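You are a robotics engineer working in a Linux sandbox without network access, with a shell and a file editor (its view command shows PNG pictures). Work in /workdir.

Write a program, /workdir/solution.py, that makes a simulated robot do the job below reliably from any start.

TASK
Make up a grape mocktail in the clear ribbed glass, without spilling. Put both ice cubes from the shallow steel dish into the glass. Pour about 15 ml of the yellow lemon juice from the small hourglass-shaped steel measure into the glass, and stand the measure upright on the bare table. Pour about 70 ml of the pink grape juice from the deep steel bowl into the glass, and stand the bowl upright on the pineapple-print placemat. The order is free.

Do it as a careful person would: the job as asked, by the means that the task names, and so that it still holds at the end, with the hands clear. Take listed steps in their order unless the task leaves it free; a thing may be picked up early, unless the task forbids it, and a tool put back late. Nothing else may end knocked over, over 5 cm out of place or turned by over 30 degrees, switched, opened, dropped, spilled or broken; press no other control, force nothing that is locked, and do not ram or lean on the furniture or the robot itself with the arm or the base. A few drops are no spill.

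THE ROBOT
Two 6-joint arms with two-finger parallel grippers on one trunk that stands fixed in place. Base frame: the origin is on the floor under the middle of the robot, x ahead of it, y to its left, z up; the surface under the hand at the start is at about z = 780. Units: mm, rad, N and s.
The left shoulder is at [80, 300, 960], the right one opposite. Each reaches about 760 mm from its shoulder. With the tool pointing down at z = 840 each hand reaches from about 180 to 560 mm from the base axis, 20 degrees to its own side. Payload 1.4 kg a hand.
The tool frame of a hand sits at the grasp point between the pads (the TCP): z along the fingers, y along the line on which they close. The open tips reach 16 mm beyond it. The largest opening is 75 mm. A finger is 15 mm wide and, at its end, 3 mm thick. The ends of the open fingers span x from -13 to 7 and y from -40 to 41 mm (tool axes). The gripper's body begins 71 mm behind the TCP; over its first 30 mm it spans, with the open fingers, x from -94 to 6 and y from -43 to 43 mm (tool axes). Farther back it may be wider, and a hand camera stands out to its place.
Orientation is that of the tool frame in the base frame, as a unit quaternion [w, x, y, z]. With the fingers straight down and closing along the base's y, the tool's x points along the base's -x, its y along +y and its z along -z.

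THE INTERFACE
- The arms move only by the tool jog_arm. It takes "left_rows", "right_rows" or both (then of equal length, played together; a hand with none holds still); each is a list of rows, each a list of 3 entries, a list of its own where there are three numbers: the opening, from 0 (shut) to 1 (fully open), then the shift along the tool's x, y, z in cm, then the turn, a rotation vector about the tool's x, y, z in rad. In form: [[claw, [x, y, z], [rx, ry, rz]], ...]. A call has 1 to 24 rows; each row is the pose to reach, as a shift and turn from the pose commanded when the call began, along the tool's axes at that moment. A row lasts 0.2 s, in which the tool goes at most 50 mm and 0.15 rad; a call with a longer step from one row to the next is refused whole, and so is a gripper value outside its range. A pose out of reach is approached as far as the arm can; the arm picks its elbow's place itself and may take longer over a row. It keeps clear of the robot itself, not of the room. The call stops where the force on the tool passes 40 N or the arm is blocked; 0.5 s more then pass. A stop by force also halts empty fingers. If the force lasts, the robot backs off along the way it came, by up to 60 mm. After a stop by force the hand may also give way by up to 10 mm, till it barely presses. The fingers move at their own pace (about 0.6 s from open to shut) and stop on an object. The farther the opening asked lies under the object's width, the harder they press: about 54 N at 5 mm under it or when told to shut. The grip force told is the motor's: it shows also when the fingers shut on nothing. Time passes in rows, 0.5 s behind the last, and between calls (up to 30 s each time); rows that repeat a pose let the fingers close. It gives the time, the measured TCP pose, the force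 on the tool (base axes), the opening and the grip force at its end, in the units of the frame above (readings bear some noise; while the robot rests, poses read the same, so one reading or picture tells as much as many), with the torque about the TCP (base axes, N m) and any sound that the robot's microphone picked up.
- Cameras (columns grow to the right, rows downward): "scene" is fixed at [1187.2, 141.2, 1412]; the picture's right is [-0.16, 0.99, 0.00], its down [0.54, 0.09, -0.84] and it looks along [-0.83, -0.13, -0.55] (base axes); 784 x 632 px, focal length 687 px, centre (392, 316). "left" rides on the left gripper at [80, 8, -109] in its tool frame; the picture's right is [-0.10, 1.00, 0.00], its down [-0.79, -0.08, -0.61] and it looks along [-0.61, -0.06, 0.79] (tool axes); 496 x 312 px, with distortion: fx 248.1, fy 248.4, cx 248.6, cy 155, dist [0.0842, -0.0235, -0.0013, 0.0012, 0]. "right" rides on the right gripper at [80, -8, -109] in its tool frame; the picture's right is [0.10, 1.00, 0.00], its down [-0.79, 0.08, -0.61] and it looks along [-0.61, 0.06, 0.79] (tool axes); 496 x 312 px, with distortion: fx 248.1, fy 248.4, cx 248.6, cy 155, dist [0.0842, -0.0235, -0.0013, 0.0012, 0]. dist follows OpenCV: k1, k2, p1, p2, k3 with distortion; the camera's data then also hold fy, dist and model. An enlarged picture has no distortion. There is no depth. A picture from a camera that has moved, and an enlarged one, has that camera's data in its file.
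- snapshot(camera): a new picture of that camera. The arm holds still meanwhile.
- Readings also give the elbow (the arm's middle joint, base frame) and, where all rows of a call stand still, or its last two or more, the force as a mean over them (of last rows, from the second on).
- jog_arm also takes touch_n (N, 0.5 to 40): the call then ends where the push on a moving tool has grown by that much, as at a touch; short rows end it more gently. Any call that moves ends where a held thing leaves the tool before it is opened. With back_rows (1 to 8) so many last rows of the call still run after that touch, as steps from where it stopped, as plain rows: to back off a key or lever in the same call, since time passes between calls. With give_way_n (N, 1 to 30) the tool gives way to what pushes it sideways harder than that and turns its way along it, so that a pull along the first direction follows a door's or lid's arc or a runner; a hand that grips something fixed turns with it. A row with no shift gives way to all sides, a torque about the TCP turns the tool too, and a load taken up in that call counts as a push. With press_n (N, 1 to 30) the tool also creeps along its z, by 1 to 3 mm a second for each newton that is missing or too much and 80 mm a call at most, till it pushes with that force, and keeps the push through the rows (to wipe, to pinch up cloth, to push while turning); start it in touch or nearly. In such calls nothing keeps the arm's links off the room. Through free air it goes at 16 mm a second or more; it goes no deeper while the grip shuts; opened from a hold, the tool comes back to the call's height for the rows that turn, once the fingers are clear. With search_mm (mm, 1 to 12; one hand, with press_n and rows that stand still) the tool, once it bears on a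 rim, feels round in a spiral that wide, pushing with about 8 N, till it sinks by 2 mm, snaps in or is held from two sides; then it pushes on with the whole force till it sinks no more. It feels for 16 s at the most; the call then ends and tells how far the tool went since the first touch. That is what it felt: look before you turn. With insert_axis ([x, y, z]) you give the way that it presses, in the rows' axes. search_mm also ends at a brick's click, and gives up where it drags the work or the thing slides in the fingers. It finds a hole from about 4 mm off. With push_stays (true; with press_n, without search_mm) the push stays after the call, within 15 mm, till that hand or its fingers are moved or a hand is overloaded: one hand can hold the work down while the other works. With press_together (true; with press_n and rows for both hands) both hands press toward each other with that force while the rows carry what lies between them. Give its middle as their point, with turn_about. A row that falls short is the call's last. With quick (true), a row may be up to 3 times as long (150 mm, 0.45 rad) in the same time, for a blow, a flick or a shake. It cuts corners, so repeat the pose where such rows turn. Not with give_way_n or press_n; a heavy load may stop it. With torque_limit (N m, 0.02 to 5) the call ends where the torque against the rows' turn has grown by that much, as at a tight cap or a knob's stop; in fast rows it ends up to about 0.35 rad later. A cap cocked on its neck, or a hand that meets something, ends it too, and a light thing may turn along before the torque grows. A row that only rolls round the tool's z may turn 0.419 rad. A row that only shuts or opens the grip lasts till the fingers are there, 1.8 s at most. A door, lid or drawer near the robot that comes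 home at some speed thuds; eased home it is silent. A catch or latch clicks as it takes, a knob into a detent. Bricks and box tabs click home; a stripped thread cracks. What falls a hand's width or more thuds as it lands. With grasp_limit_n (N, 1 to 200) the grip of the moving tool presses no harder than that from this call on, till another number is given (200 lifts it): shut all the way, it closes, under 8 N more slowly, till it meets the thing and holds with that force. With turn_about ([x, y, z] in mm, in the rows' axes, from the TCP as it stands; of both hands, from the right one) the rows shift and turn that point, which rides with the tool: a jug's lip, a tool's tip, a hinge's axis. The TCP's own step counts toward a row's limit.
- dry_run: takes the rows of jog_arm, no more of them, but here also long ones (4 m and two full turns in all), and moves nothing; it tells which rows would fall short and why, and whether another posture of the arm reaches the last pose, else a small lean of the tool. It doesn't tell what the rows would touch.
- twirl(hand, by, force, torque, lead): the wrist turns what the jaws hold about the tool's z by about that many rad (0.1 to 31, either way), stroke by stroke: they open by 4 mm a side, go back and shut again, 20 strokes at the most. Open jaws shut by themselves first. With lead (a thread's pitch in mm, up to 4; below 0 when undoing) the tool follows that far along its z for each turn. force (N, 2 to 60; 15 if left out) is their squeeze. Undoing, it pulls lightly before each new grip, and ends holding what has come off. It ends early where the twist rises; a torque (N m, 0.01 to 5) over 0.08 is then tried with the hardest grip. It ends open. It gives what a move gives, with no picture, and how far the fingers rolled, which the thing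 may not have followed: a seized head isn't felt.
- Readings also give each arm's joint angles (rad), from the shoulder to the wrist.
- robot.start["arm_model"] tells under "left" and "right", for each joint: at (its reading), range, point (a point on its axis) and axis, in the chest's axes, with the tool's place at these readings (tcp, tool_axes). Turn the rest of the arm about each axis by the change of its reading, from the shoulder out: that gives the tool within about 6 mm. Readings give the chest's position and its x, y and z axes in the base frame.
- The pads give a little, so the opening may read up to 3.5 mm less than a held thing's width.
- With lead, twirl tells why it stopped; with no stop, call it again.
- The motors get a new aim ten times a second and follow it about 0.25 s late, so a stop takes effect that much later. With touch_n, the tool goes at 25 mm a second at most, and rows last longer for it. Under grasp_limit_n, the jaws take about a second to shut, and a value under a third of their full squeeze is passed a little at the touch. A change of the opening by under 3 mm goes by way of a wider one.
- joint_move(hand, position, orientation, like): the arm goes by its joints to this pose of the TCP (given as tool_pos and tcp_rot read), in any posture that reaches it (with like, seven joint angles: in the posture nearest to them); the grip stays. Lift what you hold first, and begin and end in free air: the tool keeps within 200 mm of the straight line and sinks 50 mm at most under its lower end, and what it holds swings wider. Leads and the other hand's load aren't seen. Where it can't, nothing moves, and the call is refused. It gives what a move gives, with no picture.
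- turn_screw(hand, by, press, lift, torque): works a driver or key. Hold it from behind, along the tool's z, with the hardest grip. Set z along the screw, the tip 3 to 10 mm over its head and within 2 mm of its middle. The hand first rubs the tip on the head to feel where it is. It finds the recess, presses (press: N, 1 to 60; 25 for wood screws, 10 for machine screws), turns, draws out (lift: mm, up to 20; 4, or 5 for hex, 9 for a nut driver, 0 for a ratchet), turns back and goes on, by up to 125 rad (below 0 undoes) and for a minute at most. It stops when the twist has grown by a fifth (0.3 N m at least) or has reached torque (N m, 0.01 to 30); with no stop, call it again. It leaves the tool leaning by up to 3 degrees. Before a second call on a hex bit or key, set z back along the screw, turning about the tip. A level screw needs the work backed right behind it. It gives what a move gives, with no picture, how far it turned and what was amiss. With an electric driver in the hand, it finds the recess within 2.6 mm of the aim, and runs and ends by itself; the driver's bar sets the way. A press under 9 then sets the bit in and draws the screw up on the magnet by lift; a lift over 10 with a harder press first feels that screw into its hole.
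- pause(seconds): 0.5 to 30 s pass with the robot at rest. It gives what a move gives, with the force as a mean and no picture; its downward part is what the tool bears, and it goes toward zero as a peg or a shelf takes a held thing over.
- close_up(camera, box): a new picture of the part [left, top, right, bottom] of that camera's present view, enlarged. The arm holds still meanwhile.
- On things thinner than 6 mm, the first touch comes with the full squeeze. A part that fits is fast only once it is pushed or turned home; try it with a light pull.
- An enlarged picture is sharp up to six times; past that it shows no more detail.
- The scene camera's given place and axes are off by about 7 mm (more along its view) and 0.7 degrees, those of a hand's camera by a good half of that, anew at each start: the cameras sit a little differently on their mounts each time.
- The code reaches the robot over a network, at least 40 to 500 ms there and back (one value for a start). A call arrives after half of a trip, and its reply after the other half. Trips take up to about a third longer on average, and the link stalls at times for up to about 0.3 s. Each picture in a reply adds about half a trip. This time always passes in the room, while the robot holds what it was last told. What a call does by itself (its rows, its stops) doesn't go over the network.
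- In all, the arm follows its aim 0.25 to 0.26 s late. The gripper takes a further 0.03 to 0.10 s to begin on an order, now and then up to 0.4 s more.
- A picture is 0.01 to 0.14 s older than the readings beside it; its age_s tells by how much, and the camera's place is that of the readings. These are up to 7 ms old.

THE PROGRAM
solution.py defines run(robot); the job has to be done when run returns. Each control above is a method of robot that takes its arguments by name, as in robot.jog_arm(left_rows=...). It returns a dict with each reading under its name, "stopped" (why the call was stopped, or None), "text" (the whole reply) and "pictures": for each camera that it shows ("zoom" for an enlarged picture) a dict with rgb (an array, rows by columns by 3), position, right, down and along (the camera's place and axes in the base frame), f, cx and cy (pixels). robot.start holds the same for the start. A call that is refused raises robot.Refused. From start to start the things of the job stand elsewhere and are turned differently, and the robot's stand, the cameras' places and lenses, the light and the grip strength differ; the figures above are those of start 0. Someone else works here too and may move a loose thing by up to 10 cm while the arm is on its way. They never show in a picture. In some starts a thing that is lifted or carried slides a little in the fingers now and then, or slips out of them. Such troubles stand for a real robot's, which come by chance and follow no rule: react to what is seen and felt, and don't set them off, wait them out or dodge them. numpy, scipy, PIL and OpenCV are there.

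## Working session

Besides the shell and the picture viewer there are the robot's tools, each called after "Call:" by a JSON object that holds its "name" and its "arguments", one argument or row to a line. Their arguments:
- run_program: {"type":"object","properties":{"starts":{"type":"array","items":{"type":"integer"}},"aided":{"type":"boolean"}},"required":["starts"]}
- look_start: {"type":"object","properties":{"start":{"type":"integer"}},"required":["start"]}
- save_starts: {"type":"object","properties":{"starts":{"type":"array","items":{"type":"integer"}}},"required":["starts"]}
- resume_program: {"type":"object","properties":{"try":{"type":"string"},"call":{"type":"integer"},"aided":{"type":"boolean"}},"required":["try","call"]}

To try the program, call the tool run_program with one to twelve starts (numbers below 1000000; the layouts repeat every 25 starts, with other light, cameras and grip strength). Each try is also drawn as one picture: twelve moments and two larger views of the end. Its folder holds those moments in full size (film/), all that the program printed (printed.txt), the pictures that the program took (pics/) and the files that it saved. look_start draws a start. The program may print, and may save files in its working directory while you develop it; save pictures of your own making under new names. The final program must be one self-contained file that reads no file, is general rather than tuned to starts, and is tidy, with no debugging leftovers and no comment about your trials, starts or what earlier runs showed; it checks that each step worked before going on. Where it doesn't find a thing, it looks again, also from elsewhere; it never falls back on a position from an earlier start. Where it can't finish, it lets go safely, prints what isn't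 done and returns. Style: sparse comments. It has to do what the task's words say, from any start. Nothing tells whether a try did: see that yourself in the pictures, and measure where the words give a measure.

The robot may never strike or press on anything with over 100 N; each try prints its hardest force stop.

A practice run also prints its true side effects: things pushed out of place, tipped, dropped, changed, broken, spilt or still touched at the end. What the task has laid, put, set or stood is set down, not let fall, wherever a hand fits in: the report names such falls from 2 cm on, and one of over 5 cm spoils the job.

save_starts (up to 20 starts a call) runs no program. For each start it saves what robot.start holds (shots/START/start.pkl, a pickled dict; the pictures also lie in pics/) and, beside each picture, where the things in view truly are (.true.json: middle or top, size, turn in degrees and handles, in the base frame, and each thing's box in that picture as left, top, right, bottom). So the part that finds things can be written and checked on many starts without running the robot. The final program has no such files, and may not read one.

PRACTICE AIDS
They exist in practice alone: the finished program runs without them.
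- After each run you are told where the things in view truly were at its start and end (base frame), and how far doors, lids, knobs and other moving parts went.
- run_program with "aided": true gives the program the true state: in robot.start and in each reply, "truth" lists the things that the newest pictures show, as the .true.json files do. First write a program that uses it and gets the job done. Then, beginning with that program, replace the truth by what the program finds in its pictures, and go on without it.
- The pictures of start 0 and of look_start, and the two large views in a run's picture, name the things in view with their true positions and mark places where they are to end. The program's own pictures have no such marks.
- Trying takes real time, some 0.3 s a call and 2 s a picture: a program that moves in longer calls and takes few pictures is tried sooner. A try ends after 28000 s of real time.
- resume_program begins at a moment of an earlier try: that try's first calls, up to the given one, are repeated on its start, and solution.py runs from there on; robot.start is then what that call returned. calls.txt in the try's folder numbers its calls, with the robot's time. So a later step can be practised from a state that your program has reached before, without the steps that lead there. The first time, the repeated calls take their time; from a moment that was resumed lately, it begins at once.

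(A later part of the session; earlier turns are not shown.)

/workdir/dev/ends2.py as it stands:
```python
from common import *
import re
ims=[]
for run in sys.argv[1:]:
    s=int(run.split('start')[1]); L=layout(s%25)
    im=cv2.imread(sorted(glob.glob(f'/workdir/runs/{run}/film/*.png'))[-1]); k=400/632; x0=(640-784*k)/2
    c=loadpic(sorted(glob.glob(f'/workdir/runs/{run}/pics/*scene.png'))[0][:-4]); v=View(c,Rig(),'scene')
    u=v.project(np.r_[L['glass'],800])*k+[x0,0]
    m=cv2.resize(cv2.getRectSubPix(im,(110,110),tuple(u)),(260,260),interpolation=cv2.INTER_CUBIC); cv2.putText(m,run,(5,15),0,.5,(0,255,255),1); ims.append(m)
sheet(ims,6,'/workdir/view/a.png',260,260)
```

Call:
{"name": "run_program", "arguments": {
  "starts": [137,139,140,142,145,146,149,150,151,152,153,157]
}}

```text
start 137: the program ran to its end; ended at 399 s after 271 calls; force stops 0; side effects: none; picture: runs/049_start137/film.png
truly, at the start (base frame, mm): ice cube middle [389.0, 147.0, 792.0], turned -104.0 degrees; ribbed glass middle [400.0, -41.0, 838.0], turned 125.0 degrees; ice cube middle [458.0, 95.0, 792.0], turned -3.0 degrees; spirit measure middle [479.0, -172.0, 824.0], turned -126.0 degrees; dark wooden table top [720.0, -50.0, 780.0], turned -90.0 degrees; steel bowl middle [684.0, -154.0, 812.0], turned 110.0 degrees; pineapple print placemat middle [698.0, -50.0, 781.0], its own corners [[518.0, 210.0, 781.0], [518.0, -310.0, 781.0], [878.0, -310.0, 781.0], [878.0, 210.0, 781.0]], 100% lying open; black grape middle [560.0, 341.0, 791.0], turned 67.0 degrees; black grape middle [565.0, 314.0, 790.0], turned -174.0 degrees; black grape middle [574.0, 290.0, 791.0], turned -83.0 degrees; ice dish middle [420.0, 120.0, 798.0], turned -90.0 degrees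; black grape middle [578.0, 357.0, 790.0], turned 144.0 degrees; black grape middle [606.0, 286.0, 791.0], turned 39.0 degrees; black grape middle [607.0, 319.0, 791.0], turned 119.0 degrees; black grape middle [605.0, 345.0, 790.0], turned -19.0 degrees; grape dish middle [610.0, 325.0, 798.0], turned -90.0 degrees
truly, at the end (base frame, mm): ice cube middle [401.0, -48.0, 818.0], turned 119.0 degrees; ribbed glass middle [400.0, -41.0, 838.0], turned 125.0 degrees; ice cube middle [392.0, -37.0, 836.0], turned -34.0 degrees; spirit measure middle [463.0, -170.0, 824.0], turned -130.0 degrees; dark wooden table top [720.0, -50.0, 780.0], turned -90.0 degrees; steel bowl middle [685.0, -153.0, 812.0], turned 97.0 degrees; pineapple print placemat middle [698.0, -50.0, 781.0], its own corners [[518.0, 210.0, 781.0], [518.0, -310.0, 781.0], [878.0, -310.0, 781.0], [878.0, 210.0, 781.0]], 100% lying open; lemon half middle [575.0, -595.0, 813.0], turned -90.0 degrees; lemon half middle [610.0, -665.0, 811.0], turned 10.0 degrees; lemon half middle [665.0, -600.0, 814.0], turned -40.0 degrees; mint sprig middle [564.0, -756.0, 799.0], turned -105.0 degrees; wooden board middle [630.0, -680.0, 788.0], turned -90.0 degrees; ice dish middle [420.0, 120.0, 798.0], turned -90.0 degrees
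truly, parts that move: kitchen scale tare button slides from 0 (shut) to 2 (open) mm: -0 at the start, -0 to -0 on the way, -0 at the end; blender speed dial turns from 0 (shut) to 120 (open) degrees: 0 at the start, 0 to 0 on the way, 0 at the end

start 139: the program ran to its end; ended at 418 s after 274 calls; force stops 0; side effects: none; picture: runs/049_start139/film.png
truly, at the start (base frame, mm): ice cube middle [389.0, 47.0, 792.0], turned -104.0 degrees; ribbed glass middle [366.0, -195.0, 838.0], turned 168.0 degrees; ice cube middle [458.0, -5.0, 792.0], turned -3.0 degrees; spirit measure middle [424.0, -412.0, 824.0], turned -36.0 degrees; dark wooden table top [720.0, -150.0, 780.0], turned -90.0 degrees; steel bowl middle [694.0, -16.0, 812.0], turned 108.0 degrees; pineapple print placemat middle [698.0, -150.0, 781.0], its own corners [[518.0, 110.0, 781.0], [518.0, -410.0, 781.0], [878.0, -410.0, 781.0], [878.0, 110.0, 781.0]], 100% lying open; black grape middle [560.0, 241.0, 791.0], turned 67.0 degrees; kitchen scale tare button middle [544.0, 415.0, 799.0], slid to -0.0 (shut 0.0, open 2.0); black grape middle [578.0, 257.0, 790.0], turned 144.0 degrees; black grape middle [565.0, 214.0, 790.0], turned -174.0 degrees; sugar spoon middle [608.0, 338.0, 784.0], turned 2.0 degrees; black grape middle [600.0, 272.0, 790.0], turned 12.0 degrees; black grape middle [574.0, 190.0, 791.0], turned -83.0 degrees; black grape middle [605.0, 245.0, 790.0], turned -19.0 degrees; grape dish middle [610.0, 225.0, 798.0], turned -90.0 degrees
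truly, at the end (base frame, mm): ribbed glass middle [366.0, -195.0, 838.0], turned 168.0 degrees; ice cube middle [358.0, -192.0, 835.0], turned 158.0 degrees; spirit measure middle [426.0, -413.0, 824.0], turned -45.0 degrees; dark wooden table top [720.0, -150.0, 780.0], turned -90.0 degrees; steel bowl middle [695.0, -19.0, 812.0], turned 112.0 degrees; pineapple print placemat middle [698.0, -150.0, 781.0], its own corners [[518.0, 110.0, 781.0], [518.0, -410.0, 781.0], [878.0, -410.0, 781.0], [878.0, 110.0, 781.0]], 100% lying open; kitchen scale tare button middle [544.0, 415.0, 799.0], slid to -0.0 (shut 0.0, open 2.0); kitchen scale middle [630.0, 470.0, 789.0], turned -90.0 degrees; lemon half middle [575.0, -695.0, 813.0], turned -90.0 degrees; sugar spoon middle [608.0, 338.0, 784.0], turned 2.0 degrees; black grape middle [560.0, 241.0, 791.0], turned 67.0 degrees; black grape middle [565.0, 214.0, 790.0], turned -174.0 degrees; lemon half middle [610.0, -765.0, 811.0], turned 10.0 degrees; lemon half middle [665.0, -700.0, 814.0], turned -40.0 degrees
truly, parts that move: kitchen scale tare button slides from 0 (shut) to 2 (open) mm: -0 at the start, -0 to -0 on the way, -0 at the end

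start 140: the program ran to its end; ended at 442 s after 304 calls; force stops 0; side effects: none; picture: runs/049_start140/film.png
truly, at the start (base frame, mm): ice cube middle [389.0, 247.0, 792.0], turned -104.0 degrees; ribbed glass middle [410.0, 61.0, 838.0], turned -2.0 degrees; ice cube middle [458.0, 195.0, 792.0], turned -3.0 degrees; spirit measure middle [328.0, -111.0, 824.0], turned 32.0 degrees; dark wooden table top [720.0, 50.0, 780.0], turned -90.0 degrees; steel bowl middle [622.0, -80.0, 812.0], turned 149.0 degrees; pineapple print placemat middle [698.0, 50.0, 781.0], its own corners [[518.0, 310.0, 781.0], [518.0, -210.0, 781.0], [878.0, -210.0, 781.0], [878.0, 310.0, 781.0]], 100% lying open; ice dish middle [420.0, 220.0, 798.0], turned -90.0 degrees; black grape middle [574.0, 390.0, 791.0], turned -83.0 degrees; black grape middle [565.0, 414.0, 790.0], turned -174.0 degrees; black grape middle [560.0, 441.0, 791.0], turned 67.0 degrees; black grape middle [606.0, 386.0, 791.0], turned 39.0 degrees; black grape middle [578.0, 457.0, 790.0], turned 144.0 degrees; black grape middle [607.0, 419.0, 791.0], turned 119.0 degrees; grape dish middle [610.0, 425.0, 798.0], turned -90.0 degrees; black grape middle [605.0, 445.0, 790.0], turned -19.0 degrees
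truly, at the end (base frame, mm): ice cube middle [415.0, 66.0, 817.0], turned -134.0 degrees; ribbed glass middle [410.0, 61.0, 838.0], turned -2.0 degrees; ice cube middle [403.0, 55.0, 835.0], turned -52.0 degrees; spirit measure middle [342.0, -82.0, 824.0], turned 40.0 degrees; dark wooden table top [720.0, 50.0, 780.0], turned -90.0 degrees; steel bowl middle [625.0, -77.0, 812.0], turned 157.0 degrees; pineapple print placemat middle [698.0, 50.0, 781.0], its own corners [[518.0, 310.0, 781.0], [518.0, -210.0, 781.0], [878.0, -210.0, 781.0], [878.0, 310.0, 781.0]], 100% lying open; lemon half middle [575.0, -495.0, 813.0], turned -90.0 degrees; black grape middle [560.0, 441.0, 791.0], turned 67.0 degrees; kitchen scale tare button middle [544.0, 615.0, 799.0], slid to -0.0 (shut 0.0, open 2.0); black grape middle [565.0, 414.0, 790.0], turned -174.0 degrees; black grape middle [578.0, 457.0, 790.0], turned 144.0 degrees; black grape middle [574.0, 390.0, 791.0], turned -83.0 degrees; black grape middle [600.0, 472.0, 790.0], turned 12.0 degrees; lemon half middle [610.0, -565.0, 811.0], turned 10.0 degrees; sugar spoon middle [608.0, 538.0, 784.0], turned 2.0 degrees
truly, parts that move: kitchen scale tare button slides from 0 (shut) to 2 (open) mm: -0 at the start, -0 to -0 on the way, -0 at the end

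start 142: the program ran to its end; ended at 415 s after 276 calls; force stops 0; side effects: none; picture: runs/049_start142/film.png
truly, at the start (base frame, mm): ice cube middle [339.0, 97.0, 792.0], turned -104.0 degrees; ribbed glass middle [404.0, -105.0, 838.0], turned 12.0 degrees; ice cube middle [408.0, 45.0, 792.0], turned -3.0 degrees; spirit measure middle [307.0, -169.0, 824.0], turned -159.0 degrees; dark wooden table top [670.0, -100.0, 780.0], turned -90.0 degrees; steel bowl middle [719.0, -81.0, 812.0], turned 89.0 degrees; pineapple print placemat middle [648.0, -100.0, 781.0], its own corners [[468.0, 160.0, 781.0], [468.0, -360.0, 781.0], [828.0, -360.0, 781.0], [828.0, 160.0, 781.0]], 100% lying open; black grape middle [510.0, 291.0, 791.0], turned 67.0 degrees; black grape middle [515.0, 264.0, 790.0], turned -174.0 degrees; black grape middle [528.0, 307.0, 790.0], turned 144.0 degrees; black grape middle [524.0, 240.0, 791.0], turned -83.0 degrees; black grape middle [550.0, 322.0, 790.0], turned 12.0 degrees; black grape middle [555.0, 295.0, 790.0], turned -19.0 degrees; black grape middle [557.0, 269.0, 791.0], turned 119.0 degrees; grape dish middle [560.0, 275.0, 798.0], turned -90.0 degrees; black grape middle [556.0, 236.0, 791.0], turned 39.0 degrees
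truly, at the end (base frame, mm): ribbed glass middle [404.0, -105.0, 838.0], turned 12.0 degrees; ice cube middle [395.0, -102.0, 836.0], turned -105.0 degrees; spirit measure middle [309.0, -169.0, 824.0], turned -159.0 degrees; dark wooden table top [670.0, -100.0, 780.0], turned -90.0 degrees; steel bowl middle [704.0, -77.0, 812.0], turned 92.0 degrees; pineapple print placemat middle [648.0, -100.0, 781.0], its own corners [[468.0, 160.0, 781.0], [468.0, -360.0, 781.0], [828.0, -360.0, 781.0], [828.0, 160.0, 781.0]], 100% lying open; lemon half middle [525.0, -645.0, 813.0], turned -90.0 degrees; lemon half middle [560.0, -715.0, 811.0], turned 10.0 degrees; lemon half middle [615.0, -650.0, 814.0], turned -40.0 degrees; wooden board middle [580.0, -730.0, 788.0], turned -90.0 degrees; mint sprig middle [514.0, -806.0, 799.0], turned -105.0 degrees
truly, parts that move: kitchen scale tare button slides from 0 (shut) to 2 (open) mm: -0 at the start, -0 to -0 on the way, -0 at the end; blender speed dial turns from 0 (shut) to 120 (open) degrees: 0 at the start, 0 to 0 on the way, 0 at the end; blender paddle turns from 0 (shut) to 180 (open) degrees: -0 at the start, -0 to -0 on the way, -0 at the end

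start 145: the program ran to its end; ended at 403 s after 256 calls; force stops 0; side effects: none; picture: runs/049_start145/film.png
truly, at the start (base frame, mm): ice cube middle [389.0, 147.0, 792.0], turned -104.0 degrees; ribbed glass middle [360.0, -141.0, 838.0], turned 117.0 degrees; ice cube middle [458.0, 95.0, 792.0], turned -3.0 degrees; spirit measure middle [453.0, -385.0, 824.0], turned 44.0 degrees; dark wooden table top [720.0, -50.0, 780.0], turned -90.0 degrees; steel bowl middle [710.0, -87.0, 812.0], turned -30.0 degrees; pineapple print placemat middle [698.0, -50.0, 781.0], its own corners [[518.0, 210.0, 781.0], [518.0, -310.0, 781.0], [878.0, -310.0, 781.0], [878.0, 210.0, 781.0]], 100% lying open; black grape middle [560.0, 341.0, 791.0], turned 67.0 degrees; black grape middle [565.0, 314.0, 790.0], turned -174.0 degrees; black grape middle [574.0, 290.0, 791.0], turned -83.0 degrees; ice dish middle [420.0, 120.0, 798.0], turned -90.0 degrees; black grape middle [578.0, 357.0, 790.0], turned 144.0 degrees; black grape middle [606.0, 286.0, 791.0], turned 39.0 degrees; black grape middle [607.0, 319.0, 791.0], turned 119.0 degrees; black grape middle [605.0, 345.0, 790.0], turned -19.0 degrees; grape dish middle [610.0, 325.0, 798.0], turned -90.0 degrees
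truly, at the end (base frame, mm): ice cube middle [365.0, -138.0, 817.0], turned -63.0 degrees; ribbed glass middle [360.0, -141.0, 838.0], turned 117.0 degrees; ice cube middle [351.0, -141.0, 835.0], turned -169.0 degrees; spirit measure middle [442.0, -386.0, 824.0], turned 43.0 degrees; dark wooden table top [720.0, -50.0, 780.0], turned -90.0 degrees; steel bowl middle [712.0, -87.0, 812.0], turned -32.0 degrees; pineapple print placemat middle [698.0, -50.0, 781.0], its own corners [[518.0, 210.0, 781.0], [518.0, -310.0, 781.0], [878.0, -310.0, 781.0], [878.0, 210.0, 781.0]], 100% lying open; kitchen scale tare button middle [544.0, 515.0, 799.0], slid to -0.0 (shut 0.0, open 2.0); lemon half middle [575.0, -595.0, 813.0], turned -90.0 degrees; sugar spoon middle [608.0, 438.0, 784.0], turned 2.0 degrees; black grape middle [560.0, 341.0, 791.0], turned 67.0 degrees; black grape middle [578.0, 357.0, 790.0], turned 144.0 degrees; black grape middle [565.0, 314.0, 790.0], turned -174.0 degrees; black grape middle [600.0, 372.0, 790.0], turned 12.0 degrees; kitchen scale middle [630.0, 570.0, 789.0], turned -90.0 degrees; black grape middle [605.0, 345.0, 790.0], turned -19.0 degrees
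truly, parts that move: kitchen scale tare button slides from 0 (shut) to 2 (open) mm: -0 at the start, -0 to -0 on the way, -0 at the end; blender speed dial turns from 0 (shut) to 120 (open) degrees: 0 at the start, 0 to 0 on the way, 0 at the end; blender paddle turns from 0 (shut) to 180 (open) degrees: -0 at the start, -0 to -0 on the way, -0 at the end

start 146: the program ran to its end; ended at 403 s after 287 calls; force stops 0; side effects: none; picture: runs/049_start146/film.png
truly, at the start (base frame, mm): ice cube middle [389.0, 47.0, 792.0], turned -104.0 degrees; ribbed glass middle [336.0, -155.0, 838.0], turned 84.0 degrees; ice cube middle [458.0, -5.0, 792.0], turned -3.0 degrees; spirit measure middle [442.0, -242.0, 824.0], turned 33.0 degrees; dark wooden table top [720.0, -150.0, 780.0], turned -90.0 degrees; steel bowl middle [674.0, -209.0, 812.0], turned -52.0 degrees; pineapple print placemat middle [698.0, -150.0, 781.0], its own corners [[518.0, 110.0, 781.0], [518.0, -410.0, 781.0], [878.0, -410.0, 781.0], [878.0, 110.0, 781.0]], 100% lying open; black grape middle [560.0, 241.0, 791.0], turned 67.0 degrees; black grape middle [578.0, 257.0, 790.0], turned 144.0 degrees; black grape middle [565.0, 214.0, 790.0], turned -174.0 degrees; sugar spoon middle [608.0, 338.0, 784.0], turned 2.0 degrees; black grape middle [600.0, 272.0, 790.0], turned 12.0 degrees; black grape middle [605.0, 245.0, 790.0], turned -19.0 degrees; grape dish middle [610.0, 225.0, 798.0], turned -90.0 degrees; black grape middle [607.0, 219.0, 791.0], turned 119.0 degrees; black grape middle [632.0, 267.0, 791.0], turned -5.0 degrees
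truly, at the end (base frame, mm): ribbed glass middle [336.0, -155.0, 838.0], turned 84.0 degrees; ice cube middle [343.0, -160.0, 835.0], turned 54.0 degrees; spirit measure middle [442.0, -241.0, 824.0], turned 41.0 degrees; dark wooden table top [720.0, -150.0, 780.0], turned -90.0 degrees; steel bowl middle [675.0, -209.0, 812.0], turned -42.0 degrees; pineapple print placemat middle [698.0, -150.0, 781.0], its own corners [[518.0, 110.0, 781.0], [518.0, -410.0, 781.0], [878.0, -410.0, 781.0], [878.0, 110.0, 781.0]], 100% lying open; lemon half middle [575.0, -695.0, 813.0], turned -90.0 degrees; lemon half middle [610.0, -765.0, 811.0], turned 10.0 degrees; lemon half middle [665.0, -700.0, 814.0], turned -40.0 degrees; grape dish middle [610.0, 225.0, 798.0], turned -90.0 degrees; black grape middle [574.0, 190.0, 791.0], turned -83.0 degrees

start 149: the program ran to its end; ended at 385 s after 268 calls; force stops 0; side effects: none; picture: runs/049_start149/film.png
truly, at the start (base frame, mm): ice cube middle [389.0, 147.0, 792.0], turned -104.0 degrees; ribbed glass middle [388.0, -106.0, 838.0], turned -98.0 degrees; ice cube middle [458.0, 95.0, 792.0], turned -3.0 degrees; spirit measure middle [397.0, -240.0, 824.0], turned -28.0 degrees; dark wooden table top [720.0, -50.0, 780.0], turned -90.0 degrees; steel bowl middle [692.0, 84.0, 812.0], turned 11.0 degrees; pineapple print placemat middle [698.0, -50.0, 781.0], its own corners [[518.0, 210.0, 781.0], [518.0, -310.0, 781.0], [878.0, -310.0, 781.0], [878.0, 210.0, 781.0]], 100% lying open; black grape middle [560.0, 341.0, 791.0], turned 67.0 degrees; black grape middle [565.0, 314.0, 790.0], turned -174.0 degrees; black grape middle [574.0, 290.0, 791.0], turned -83.0 degrees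; ice dish middle [420.0, 120.0, 798.0], turned -90.0 degrees; black grape middle [578.0, 357.0, 790.0], turned 144.0 degrees; black grape middle [606.0, 286.0, 791.0], turned 39.0 degrees; black grape middle [607.0, 319.0, 791.0], turned 119.0 degrees; black grape middle [605.0, 345.0, 790.0], turned -19.0 degrees; grape dish middle [610.0, 325.0, 798.0], turned -90.0 degrees
truly, at the end (base frame, mm): ribbed glass middle [388.0, -106.0, 838.0], turned -98.0 degrees; spirit measure middle [397.0, -238.0, 824.0], turned -33.0 degrees; dark wooden table top [720.0, -50.0, 780.0], turned -90.0 degrees; steel bowl middle [695.0, 82.0, 812.0], turned 14.0 degrees; pineapple print placemat middle [698.0, -50.0, 781.0], its own corners [[518.0, 210.0, 781.0], [518.0, -310.0, 781.0], [878.0, -310.0, 781.0], [878.0, 210.0, 781.0]], 100% lying open; kitchen scale tare button middle [544.0, 515.0, 799.0], slid to -0.0 (shut 0.0, open 2.0); lemon half middle [575.0, -595.0, 813.0], turned -90.0 degrees; black grape middle [560.0, 341.0, 791.0], turned 67.0 degrees; sugar spoon middle [608.0, 438.0, 784.0], turned 2.0 degrees; black grape middle [578.0, 357.0, 790.0], turned 144.0 degrees; black grape middle [565.0, 314.0, 790.0], turned -174.0 degrees; black grape middle [600.0, 372.0, 790.0], turned 12.0 degrees; black grape middle [605.0, 345.0, 790.0], turned -19.0 degrees; kitchen scale middle [630.0, 570.0, 789.0], turned -90.0 degrees; black grape middle [574.0, 290.0, 791.0], turned -83.0 degrees; grape dish middle [610.0, 325.0, 798.0], turned -90.0 degrees
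truly, parts that move: kitchen scale tare button slides from 0 (shut) to 2 (open) mm: -0 at the start, -0 to -0 on the way, -0 at the end

start 150: the program ran to its end; ended at 478 s after 267 calls; force stops 0; side effects: none; picture: runs/049_start150/film.png
truly, at the start (base frame, mm): ice cube middle [339.0, 197.0, 792.0], turned -104.0 degrees; ribbed glass middle [426.0, -60.0, 838.0], turned -100.0 degrees; ice cube middle [408.0, 145.0, 792.0], turned -3.0 degrees; spirit measure middle [368.0, -212.0, 824.0], turned -96.0 degrees; dark wooden table top [670.0, 0.0, 780.0], turned -90.0 degrees; steel bowl middle [728.0, -50.0, 812.0], turned 82.0 degrees; pineapple print placemat middle [648.0, 0.0, 781.0], its own corners [[468.0, 260.0, 781.0], [468.0, -260.0, 781.0], [828.0, -260.0, 781.0], [828.0, 260.0, 781.0]], 100% lying open; ice dish middle [370.0, 170.0, 798.0], turned -90.0 degrees; black grape middle [524.0, 340.0, 791.0], turned -83.0 degrees; black grape middle [515.0, 364.0, 790.0], turned -174.0 degrees; black grape middle [510.0, 391.0, 791.0], turned 67.0 degrees; black grape middle [556.0, 336.0, 791.0], turned 39.0 degrees; black grape middle [528.0, 407.0, 790.0], turned 144.0 degrees; black grape middle [557.0, 369.0, 791.0], turned 119.0 degrees; grape dish middle [560.0, 375.0, 798.0], turned -90.0 degrees; black grape middle [555.0, 395.0, 790.0], turned -19.0 degrees
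truly, at the end (base frame, mm): ice cube middle [432.0, -59.0, 820.0], turned -173.0 degrees; ribbed glass middle [426.0, -60.0, 838.0], turned -100.0 degrees; ice cube middle [418.0, -58.0, 836.0], turned -18.0 degrees; spirit measure middle [369.0, -211.0, 824.0], turned -99.0 degrees; dark wooden table top [670.0, 0.0, 780.0], turned -90.0 degrees; steel bowl middle [728.0, -53.0, 812.0], turned 79.0 degrees; pineapple print placemat middle [648.0, 0.0, 781.0], its own corners [[468.0, 260.0, 781.0], [468.0, -260.0, 781.0], [828.0, -260.0, 781.0], [828.0, 260.0, 781.0]], 100% lying open; lemon half middle [525.0, -545.0, 813.0], turned -90.0 degrees; black grape middle [510.0, 391.0, 791.0], turned 67.0 degrees; black grape middle [528.0, 407.0, 790.0], turned 144.0 degrees; sugar spoon middle [558.0, 488.0, 784.0], turned 2.0 degrees; black grape middle [515.0, 364.0, 790.0], turned -174.0 degrees; black grape middle [550.0, 422.0, 790.0], turned 12.0 degrees; black grape middle [555.0, 395.0, 790.0], turned -19.0 degrees; black grape middle [524.0, 340.0, 791.0], turned -83.0 degrees; lemon half middle [560.0, -615.0, 811.0], turned 10.0 degrees
truly, parts that move: blender speed dial turns from 0 (shut) to 120 (open) degrees: 0 at the start, 0 to 0 on the way, 0 at the end; kitchen scale tare button slides from 0 (shut) to 2 (open) mm: -0 at the start, -0 to -0 on the way, -0 at the end

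start 151: the program ran to its end; ended at 451 s after 259 calls; force stops 0; side effects: none; picture: runs/049_start151/film.png
truly, at the start (base frame, mm): ice cube middle [389.0, 147.0, 792.0], turned -104.0 degrees; ribbed glass middle [425.0, -120.0, 838.0], turned -104.0 degrees; ice cube middle [458.0, 95.0, 792.0], turned -3.0 degrees; spirit measure middle [407.0, -205.0, 824.0], turned 161.0 degrees; dark wooden table top [720.0, -50.0, 780.0], turned -90.0 degrees; steel bowl middle [780.0, -54.0, 812.0], turned -134.0 degrees; pineapple print placemat middle [698.0, -50.0, 781.0], its own corners [[518.0, 210.0, 781.0], [518.0, -310.0, 781.0], [878.0, -310.0, 781.0], [878.0, 210.0, 781.0]], 100% lying open; black grape middle [560.0, 341.0, 791.0], turned 67.0 degrees; black grape middle [565.0, 314.0, 790.0], turned -174.0 degrees; black grape middle [574.0, 290.0, 791.0], turned -83.0 degrees; ice dish middle [420.0, 120.0, 798.0], turned -90.0 degrees; black grape middle [578.0, 357.0, 790.0], turned 144.0 degrees; black grape middle [606.0, 286.0, 791.0], turned 39.0 degrees; black grape middle [607.0, 319.0, 791.0], turned 119.0 degrees; black grape middle [605.0, 345.0, 790.0], turned -19.0 degrees; grape dish middle [610.0, 325.0, 798.0], turned -90.0 degrees
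truly, at the end (base frame, mm): ribbed glass middle [425.0, -120.0, 838.0], turned -104.0 degrees; spirit measure middle [394.0, -218.0, 824.0], turned 158.0 degrees; dark wooden table top [720.0, -50.0, 780.0], turned -90.0 degrees; steel bowl middle [763.0, -52.0, 812.0], turned -139.0 degrees; pineapple print placemat middle [698.0, -50.0, 781.0], its own corners [[518.0, 210.0, 781.0], [518.0, -310.0, 781.0], [878.0, -310.0, 781.0], [878.0, 210.0, 781.0]], 100% lying open; lemon half middle [575.0, -595.0, 813.0], turned -90.0 degrees; black grape middle [560.0, 341.0, 791.0], turned 67.0 degrees; black grape middle [578.0, 357.0, 790.0], turned 144.0 degrees; black grape middle [565.0, 314.0, 790.0], turned -174.0 degrees; black grape middle [600.0, 372.0, 790.0], turned 12.0 degrees; black grape middle [605.0, 345.0, 790.0], turned -19.0 degrees; black grape middle [574.0, 290.0, 791.0], turned -83.0 degrees; grape dish middle [610.0, 325.0, 798.0], turned -90.0 degrees; black grape middle [632.0, 367.0, 791.0], turned -5.0 degrees; black grape middle [607.0, 319.0, 791.0], turned 119.0 degrees; lemon half middle [610.0, -665.0, 811.0], turned 10.0 degrees
truly, parts that move: kitchen scale tare button slides from 0 (shut) to 2 (open) mm: -0 at the start, -0 to -0 on the way, -0 at the end; blender speed dial turns from 0 (shut) to 120 (open) degrees: 0 at the start, 0 to 0 on the way, 0 at the end

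start 152: the program ran to its end; ended at 395 s after 249 calls; force stops 0; side effects: none; picture: runs/049_start152/film.png
truly, at the start (base frame, mm): ice cube middle [389.0, 147.0, 792.0], turned -104.0 degrees; ribbed glass middle [395.0, -97.0, 838.0], turned 144.0 degrees; ice cube middle [458.0, 95.0, 792.0], turned -3.0 degrees; spirit measure middle [375.0, -303.0, 824.0], turned 62.0 degrees; dark wooden table top [720.0, -50.0, 780.0], turned -90.0 degrees; steel bowl middle [736.0, -25.0, 812.0], turned -121.0 degrees; pineapple print placemat middle [698.0, -50.0, 781.0], its own corners [[518.0, 210.0, 781.0], [518.0, -310.0, 781.0], [878.0, -310.0, 781.0], [878.0, 210.0, 781.0]], 100% lying open; black grape middle [560.0, 341.0, 791.0], turned 67.0 degrees; black grape middle [565.0, 314.0, 790.0], turned -174.0 degrees; black grape middle [574.0, 290.0, 791.0], turned -83.0 degrees; ice dish middle [420.0, 120.0, 798.0], turned -90.0 degrees; black grape middle [578.0, 357.0, 790.0], turned 144.0 degrees; black grape middle [606.0, 286.0, 791.0], turned 39.0 degrees; black grape middle [607.0, 319.0, 791.0], turned 119.0 degrees; black grape middle [605.0, 345.0, 790.0], turned -19.0 degrees; grape dish middle [610.0, 325.0, 798.0], turned -90.0 degrees
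truly, at the end (base frame, mm): ice cube middle [398.0, -103.0, 820.0], turned -151.0 degrees; ribbed glass middle [395.0, -97.0, 838.0], turned 144.0 degrees; ice cube middle [391.0, -89.0, 836.0], turned -64.0 degrees; spirit measure middle [374.0, -302.0, 824.0], turned 60.0 degrees; dark wooden table top [720.0, -50.0, 780.0], turned -90.0 degrees; steel bowl middle [736.0, -24.0, 812.0], turned -127.0 degrees; pineapple print placemat middle [698.0, -50.0, 781.0], its own corners [[518.0, 210.0, 781.0], [518.0, -310.0, 781.0], [878.0, -310.0, 781.0], [878.0, 210.0, 781.0]], 100% lying open; lemon half middle [575.0, -595.0, 813.0], turned -90.0 degrees; black grape middle [560.0, 341.0, 791.0], turned 67.0 degrees; black grape middle [565.0, 314.0, 790.0], turned -174.0 degrees; black grape middle [574.0, 290.0, 791.0], turned -83.0 degrees; grape dish middle [610.0, 325.0, 798.0], turned -90.0 degrees; lemon half middle [610.0, -665.0, 811.0], turned 10.0 degrees; black grape middle [606.0, 286.0, 791.0], turned 39.0 degrees; lemon half middle [665.0, -600.0, 814.0], turned -40.0 degrees; mint sprig middle [564.0, -756.0, 799.0], turned -105.0 degrees
truly, parts that move: kitchen scale tare button slides from 0 (shut) to 2 (open) mm: -0 at the start, -0 to -0 on the way, -0 at the end; blender speed dial turns from 0 (shut) to 120 (open) degrees: 0 at the start, 0 to 0 on the way, 0 at the end

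start 153: the program ran to its end; ended at 423 s after 287 calls; force stops 0; side effects: none; picture: runs/049_start153/film.png
truly, at the start (base frame, mm): ice cube middle [339.0, 97.0, 792.0], turned -104.0 degrees; ribbed glass middle [398.0, -130.0, 838.0], turned -140.0 degrees; ice cube middle [408.0, 45.0, 792.0], turned -3.0 degrees; spirit measure middle [305.0, -247.0, 824.0], turned -161.0 degrees; dark wooden table top [670.0, -100.0, 780.0], turned -90.0 degrees; steel bowl middle [741.0, -158.0, 812.0], turned 151.0 degrees; pineapple print placemat middle [648.0, -100.0, 781.0], its own corners [[468.0, 160.0, 781.0], [468.0, -360.0, 781.0], [828.0, -360.0, 781.0], [828.0, 160.0, 781.0]], 100% lying open; black grape middle [510.0, 291.0, 791.0], turned 67.0 degrees; black grape middle [515.0, 264.0, 790.0], turned -174.0 degrees; black grape middle [528.0, 307.0, 790.0], turned 144.0 degrees; black grape middle [524.0, 240.0, 791.0], turned -83.0 degrees; black grape middle [550.0, 322.0, 790.0], turned 12.0 degrees; black grape middle [555.0, 295.0, 790.0], turned -19.0 degrees; black grape middle [557.0, 269.0, 791.0], turned 119.0 degrees; grape dish middle [560.0, 275.0, 798.0], turned -90.0 degrees; black grape middle [556.0, 236.0, 791.0], turned 39.0 degrees
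truly, at the end (base frame, mm): ribbed glass middle [398.0, -130.0, 838.0], turned -140.0 degrees; spirit measure middle [306.0, -248.0, 824.0], turned -175.0 degrees; dark wooden table top [670.0, -100.0, 780.0], turned -90.0 degrees; steel bowl middle [729.0, -158.0, 812.0], turned 145.0 degrees; pineapple print placemat middle [648.0, -100.0, 781.0], its own corners [[468.0, 160.0, 781.0], [468.0, -360.0, 781.0], [828.0, -360.0, 781.0], [828.0, 160.0, 781.0]], 100% lying open; lemon half middle [525.0, -645.0, 813.0], turned -90.0 degrees; black grape middle [510.0, 291.0, 791.0], turned 67.0 degrees; black grape middle [515.0, 264.0, 790.0], turned -174.0 degrees; grape dish middle [560.0, 275.0, 798.0], turned -90.0 degrees; black grape middle [524.0, 240.0, 791.0], turned -83.0 degrees; black grape middle [557.0, 269.0, 791.0], turned 119.0 degrees; lemon half middle [560.0, -715.0, 811.0], turned 10.0 degrees; lemon half middle [615.0, -650.0, 814.0], turned -40.0 degrees; black grape middle [556.0, 236.0, 791.0], turned 39.0 degrees; wooden board middle [580.0, -730.0, 788.0], turned -90.0 degrees; black grape middle [594.0, 231.0, 791.0], turned -145.0 degrees
truly, parts that move: kitchen scale tare button slides from 0 (shut) to 2 (open) mm: -0 at the start, -0 to -0 on the way, -0 at the end; blender speed dial turns from 0 (shut) to 120 (open) degrees: 0 at the start, 0 to 0 on the way, 0 at the end

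start 157: the program ran to its end; ended at 421 s after 280 calls; force stops 0; side effects: none; picture: runs/049_start157/film.png
truly, at the start (base frame, mm): ice cube middle [389.0, 147.0, 792.0], turned -104.0 degrees; ribbed glass middle [409.0, -108.0, 838.0], turned -79.0 degrees; ice cube middle [458.0, 95.0, 792.0], turned -3.0 degrees; spirit measure middle [485.0, -209.0, 824.0], turned 116.0 degrees; dark wooden table top [720.0, -50.0, 780.0], turned -90.0 degrees; steel bowl middle [654.0, -70.0, 812.0], turned 156.0 degrees; pineapple print placemat middle [698.0, -50.0, 781.0], its own corners [[518.0, 210.0, 781.0], [518.0, -310.0, 781.0], [878.0, -310.0, 781.0], [878.0, 210.0, 781.0]], 100% lying open; black grape middle [560.0, 341.0, 791.0], turned 67.0 degrees; black grape middle [565.0, 314.0, 790.0], turned -174.0 degrees; black grape middle [574.0, 290.0, 791.0], turned -83.0 degrees; ice dish middle [420.0, 120.0, 798.0], turned -90.0 degrees; black grape middle [578.0, 357.0, 790.0], turned 144.0 degrees; black grape middle [606.0, 286.0, 791.0], turned 39.0 degrees; black grape middle [607.0, 319.0, 791.0], turned 119.0 degrees; black grape middle [605.0, 345.0, 790.0], turned -19.0 degrees; grape dish middle [610.0, 325.0, 798.0], turned -90.0 degrees
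truly, at the end (base frame, mm): ribbed glass middle [409.0, -108.0, 838.0], turned -79.0 degrees; spirit measure middle [456.0, -193.0, 824.0], turned 124.0 degrees; dark wooden table top [720.0, -50.0, 780.0], turned -90.0 degrees; steel bowl middle [656.0, -69.0, 812.0], turned 162.0 degrees; pineapple print placemat middle [698.0, -50.0, 781.0], its own corners [[518.0, 210.0, 781.0], [518.0, -310.0, 781.0], [878.0, -310.0, 781.0], [878.0, 210.0, 781.0]], 100% lying open; kitchen scale tare button middle [544.0, 515.0, 799.0], slid to -0.0 (shut 0.0, open 2.0); lemon half middle [575.0, -595.0, 813.0], turned -90.0 degrees; black grape middle [560.0, 341.0, 791.0], turned 67.0 degrees; sugar spoon middle [608.0, 438.0, 784.0], turned 2.0 degrees; black grape middle [578.0, 357.0, 790.0], turned 144.0 degrees; black grape middle [565.0, 314.0, 790.0], turned -174.0 degrees; black grape middle [600.0, 372.0, 790.0], turned 12.0 degrees; black grape middle [605.0, 345.0, 790.0], turned -19.0 degrees; kitchen scale middle [630.0, 570.0, 789.0], turned -90.0 degrees; black grape middle [574.0, 290.0, 791.0], turned -83.0 degrees; grape dish middle [610.0, 325.0, 798.0], turned -90.0 degrees
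truly, parts that move: kitchen scale tare button slides from 0 (shut) to 2 (open) mm: -0 at the start, -0 to -0 on the way, -0 at the end
```

```bash
cd /workdir; cp solution.py dev/solution_049.py; cp -r src src_049; cd dev; R=$(ls ../runs | grep ^049_); for r in $R; do echo "$r: $(cat ../runs/$r/printed.txt | head -5)"; done; python amounts2.py $R; python glass2.py $R; python cubes2.py $R
```

```text
049_start137: 
049_start139: 
049_start140: 
049_start142: 
049_start145: 
049_start146: 
049_start149: 
049_start150: 
049_start151: 
049_start152: 
049_start153: 
049_start157: 
049_start137 measure [('188', 8.0), ('202', 8.5), ('206', 11.75), ('229', 27.25)] = 16.4 ml | bowl 58.0 = 73.1 ml
049_start139 measure [('192', 8.75), ('205', 8.75), ('210', 5.75), ('226', 27.0)] = 16.3 ml | bowl 57.0 = 67.0 ml
049_start140 measure [('191', 8.5), ('205', 8.75), ('210', 6.0), ('233', 25.75)] = 15.5 ml | bowl 58.4 = 75.3 ml
049_start142 measure [('200', 8.5), ('213', 8.5), ('217', 8.75), ('238', 26.75)] = 16.1 ml | bowl 57.6 = 70.8 ml
049_start145 measure [('184', 8.75), ('202', 12.25), ('221', 26.25)] = 15.8 ml | bowl 57.5 = 70.0 ml
049_start146 measure [('213', 8.5), ('227', 8.75), ('231', 12.0), ('251', 24.75)] = 14.8 ml | bowl 58.4 = 75.3 ml
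049_start149 measure [('196', 8.75), ('207', 9.25), ('226', 25.25)] = 15.1 ml | bowl 58.2 = 74.6 ml
049_start150 measure [('211', 5.5), ('216', 9.0), ('233', 27.0)] = 16.3 ml | bowl 56.1 = 61.5 ml
049_start151 measure [('193', 8.75), ('206', 8.5), ('210', 6.0), ('230', 26.75)] = 16.1 ml | bowl 57.5 = 70.0 ml
049_start152 measure [('177', 8.25), ('190', 8.5), ('211', 27.0)] = 16.3 ml | bowl ?
049_start153 measure [('199', 8.75), ('212', 9.0), ('217', 6.0), ('235', 25.5)] = 15.3 ml | bowl 57.9 = 72.3 ml
049_start157 measure [('203', 8.5), ('218', 8.25), ('222', 12.75), ('242', 25.75)] = 15.5 ml | bowl 58.2 = 74.6 ml
049_start137 tan 1.50 height 55.1 
049_start139 tan 0.68 height 48.2 
049_start140 tan 0.79 height 48.7 
049_start142 tan 1.36 height 47.9 
049_start145 tan 1.15 height 50.6 
049_start146 tan 1.19 height 53.5 
049_start149 tan 1.01 height 47.2 
049_start150 tan 1.05 height 51.9 
049_start151 tan 1.09 height 50.1 
049_start152 tan 0.69 height 52.1 
049_start153 tan 0.83 height 50.2 
049_start157 tan 0.96 height 46.8 
```

View /workdir/view/a.png

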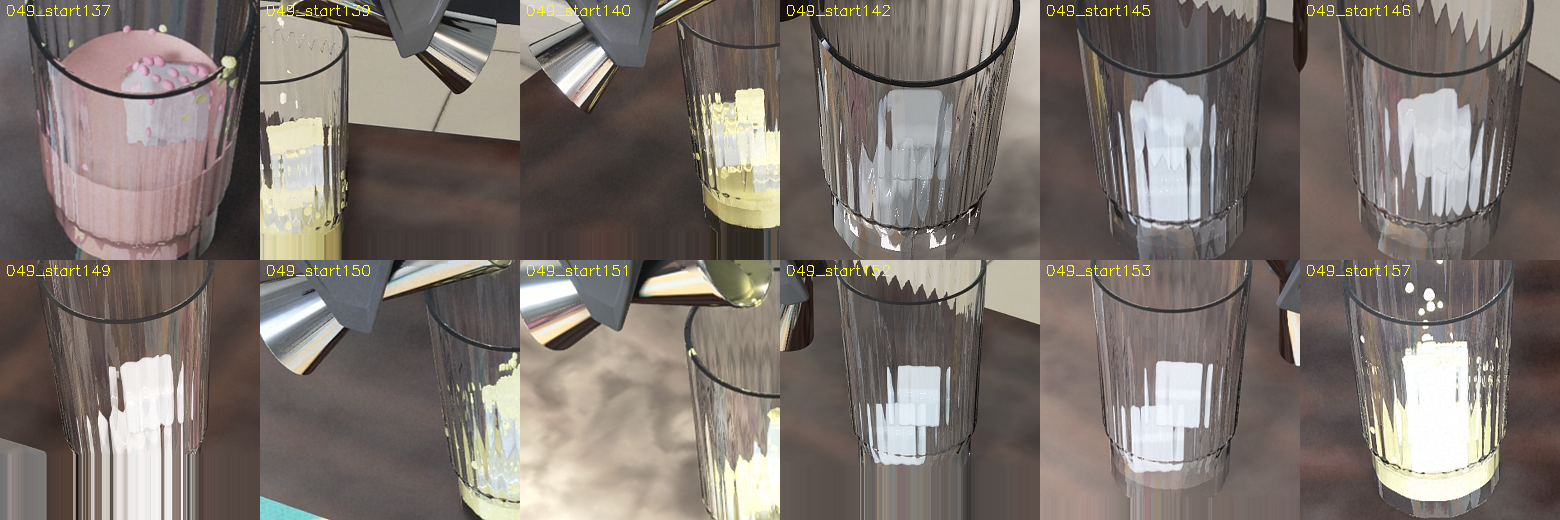

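View /workdir/view/b.png

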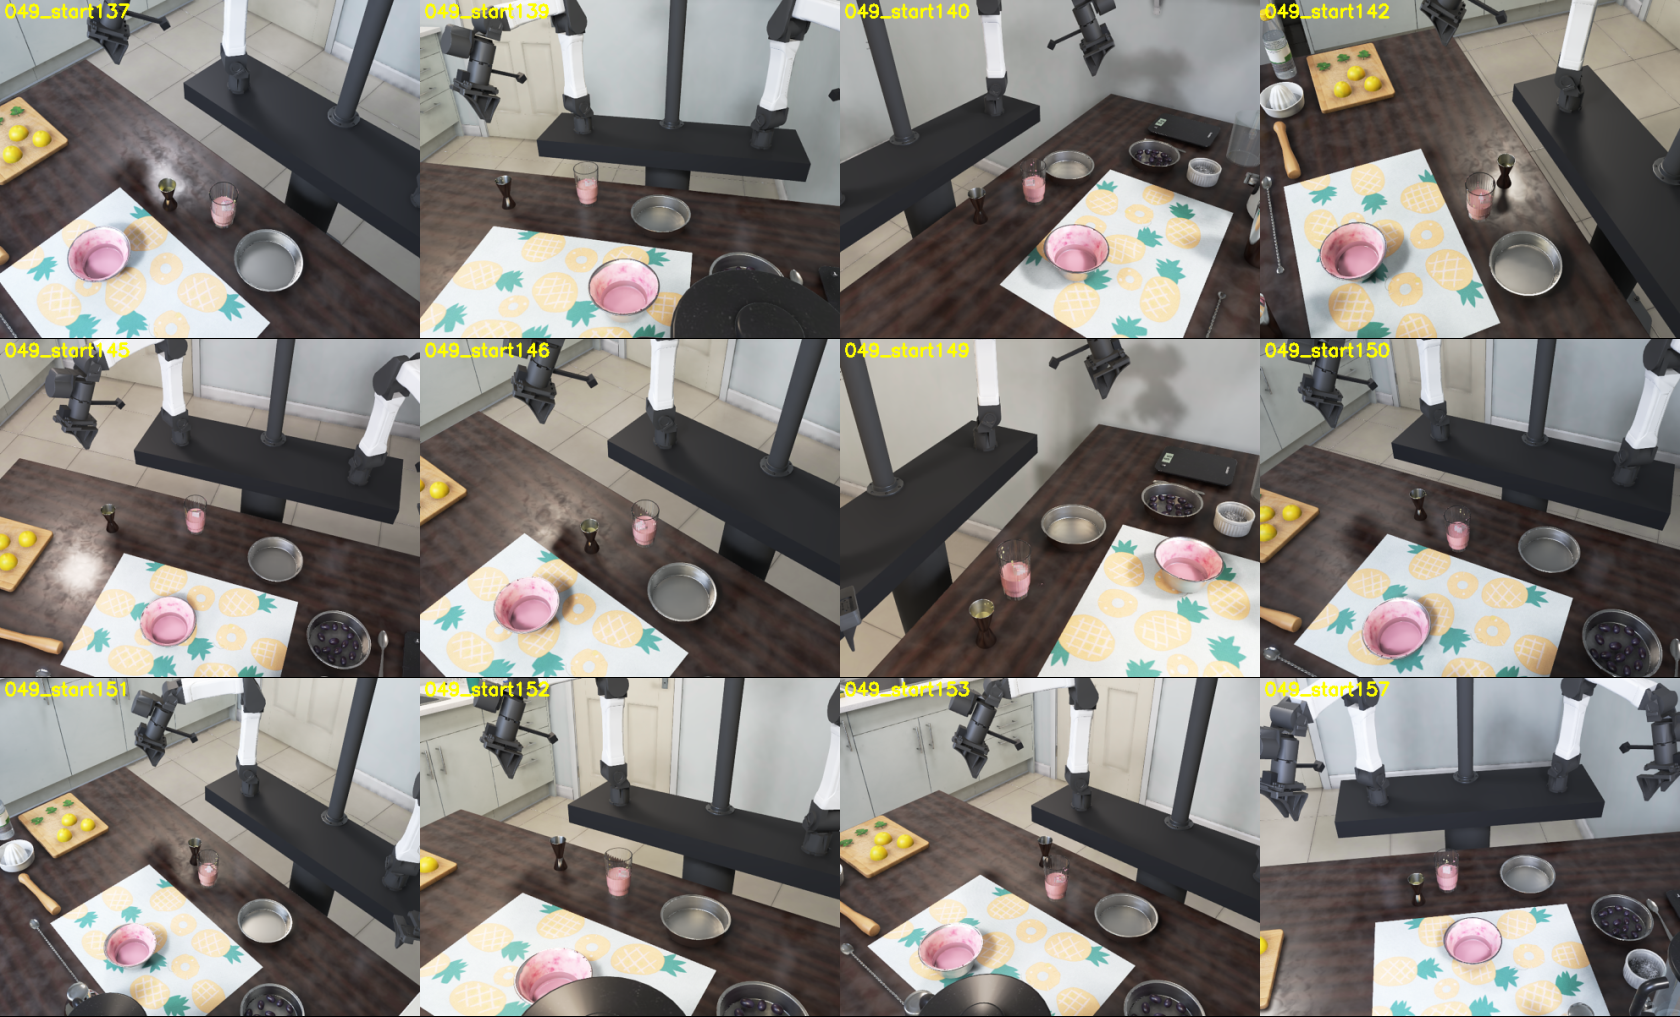

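```bash
cd /workdir/dev; R=$(ls ../runs | grep ^049_); python ends2.py $R; cat p.py; ls ../runs/049_start151/pics | grep png | tr '\n' ' '
```

```text
from common import *
ims=[]
for arg in sys.argv[1:]:
    run,sel=arg.split(':'); F=sorted(glob.glob(f'/workdir/runs/{run}/pics/*.png'))
    if '..' in sel: a,b=sel.split('..'); F=F[int(a):int(b) if b else None]
    else: F=[f for f in F if int(f.split('/')[-1][:3]) in map(int,sel.split(','))]
    for f in F:
        im=cv2.imread(f); cv2.putText(im,run[-3:]+' '+f.split('/')[-1][:-4],(5,30),0,im.shape[1]/600,(0,255,255),2); ims.append(im)
c=2 if len(ims)<=4 else 4 if len(ims)<=12 else 6
sheet(ims,c,'/workdir/view/a.png',1560//c,int(1560/c*.8))
000_left.png 000_right.png 000_scene.png 004_scene.png 008_scene.png 009_zoom.png 012_zoom.png 015_right.png 020_right.png 023_right.png 025_right.png 028_right.png 030_right.png 033_right.png 038_zoom.png 041_left.png 045_left.png 048_left.png 052_left.png 055_left.png 057_left.png 060_left.png 064_scene.png 065_zoom.png 067_zoom.png 068_scene.png 069_zoom.png 073_zoom.png 075_zoom.png 076_scene.png 077_zoom.png 081_zoom.png 082_scene.png 083_zoom.png 085_zoom.png 086_zoom.png 088_zoom.png 092_zoom.png 096_zoom.png 097_zoom.png 101_zoom.png 102_zoom.png 113_zoom.png 114_zoom.png 115_zoom.png 116_zoom.png 117_zoom.png 118_zoom.png 119_zoom.png 122_zoom.png 123_zoom.png 128_zoom.png 129_zoom.png 130_zoom.png 134_zoom.png 137_zoom.png 138_zoom.png 143_zoom.png 155_zoom.png 156_zoom.png 157_zoom.png 158_zoom.png 159_zoom.png 160_zoom.png 162_zoom.png 165_zoom.png 166_zoom.png 170_zoom.png 171_zoom.png 172_zoom.png 176_zoom.png 177_zoom.png 178_zoom.png 182_zoom.png 183_zoom.png 184_zoom.png 185_zoom.png 187_zoom.png 188_zoom.png 192_zoom.png 193_zoom.png 201_zoom.png 202_zoom.png 203_zoom.png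 205_zoom.png 206_zoom.png 209_zoom.png 210_zoom.png 211_zoom.png 220_zoom.png 221_zoom.png 226_zoom.png 227_zoom.png 229_zoom.png 230_zoom.png 239_zoom.png 240_zoom.png 241_zoom.png 242_zoom.png 246_zoom.png 247_zoom.png 249_zoom.png 253_zoom.png 258_zoom.png 260_zoom.png 261_zoom.png 262_zoom.png 263_zoom.png 264_zoom.png 267_zoom.png 268_zoom.png 269_zoom.png 274_zoom.png 275_zoom.png 281_zoom.png 283_zoom.png 284_zoom.png 293_zoom.png 294_zoom.png 296_zoom.png 297_zoom.png 
```

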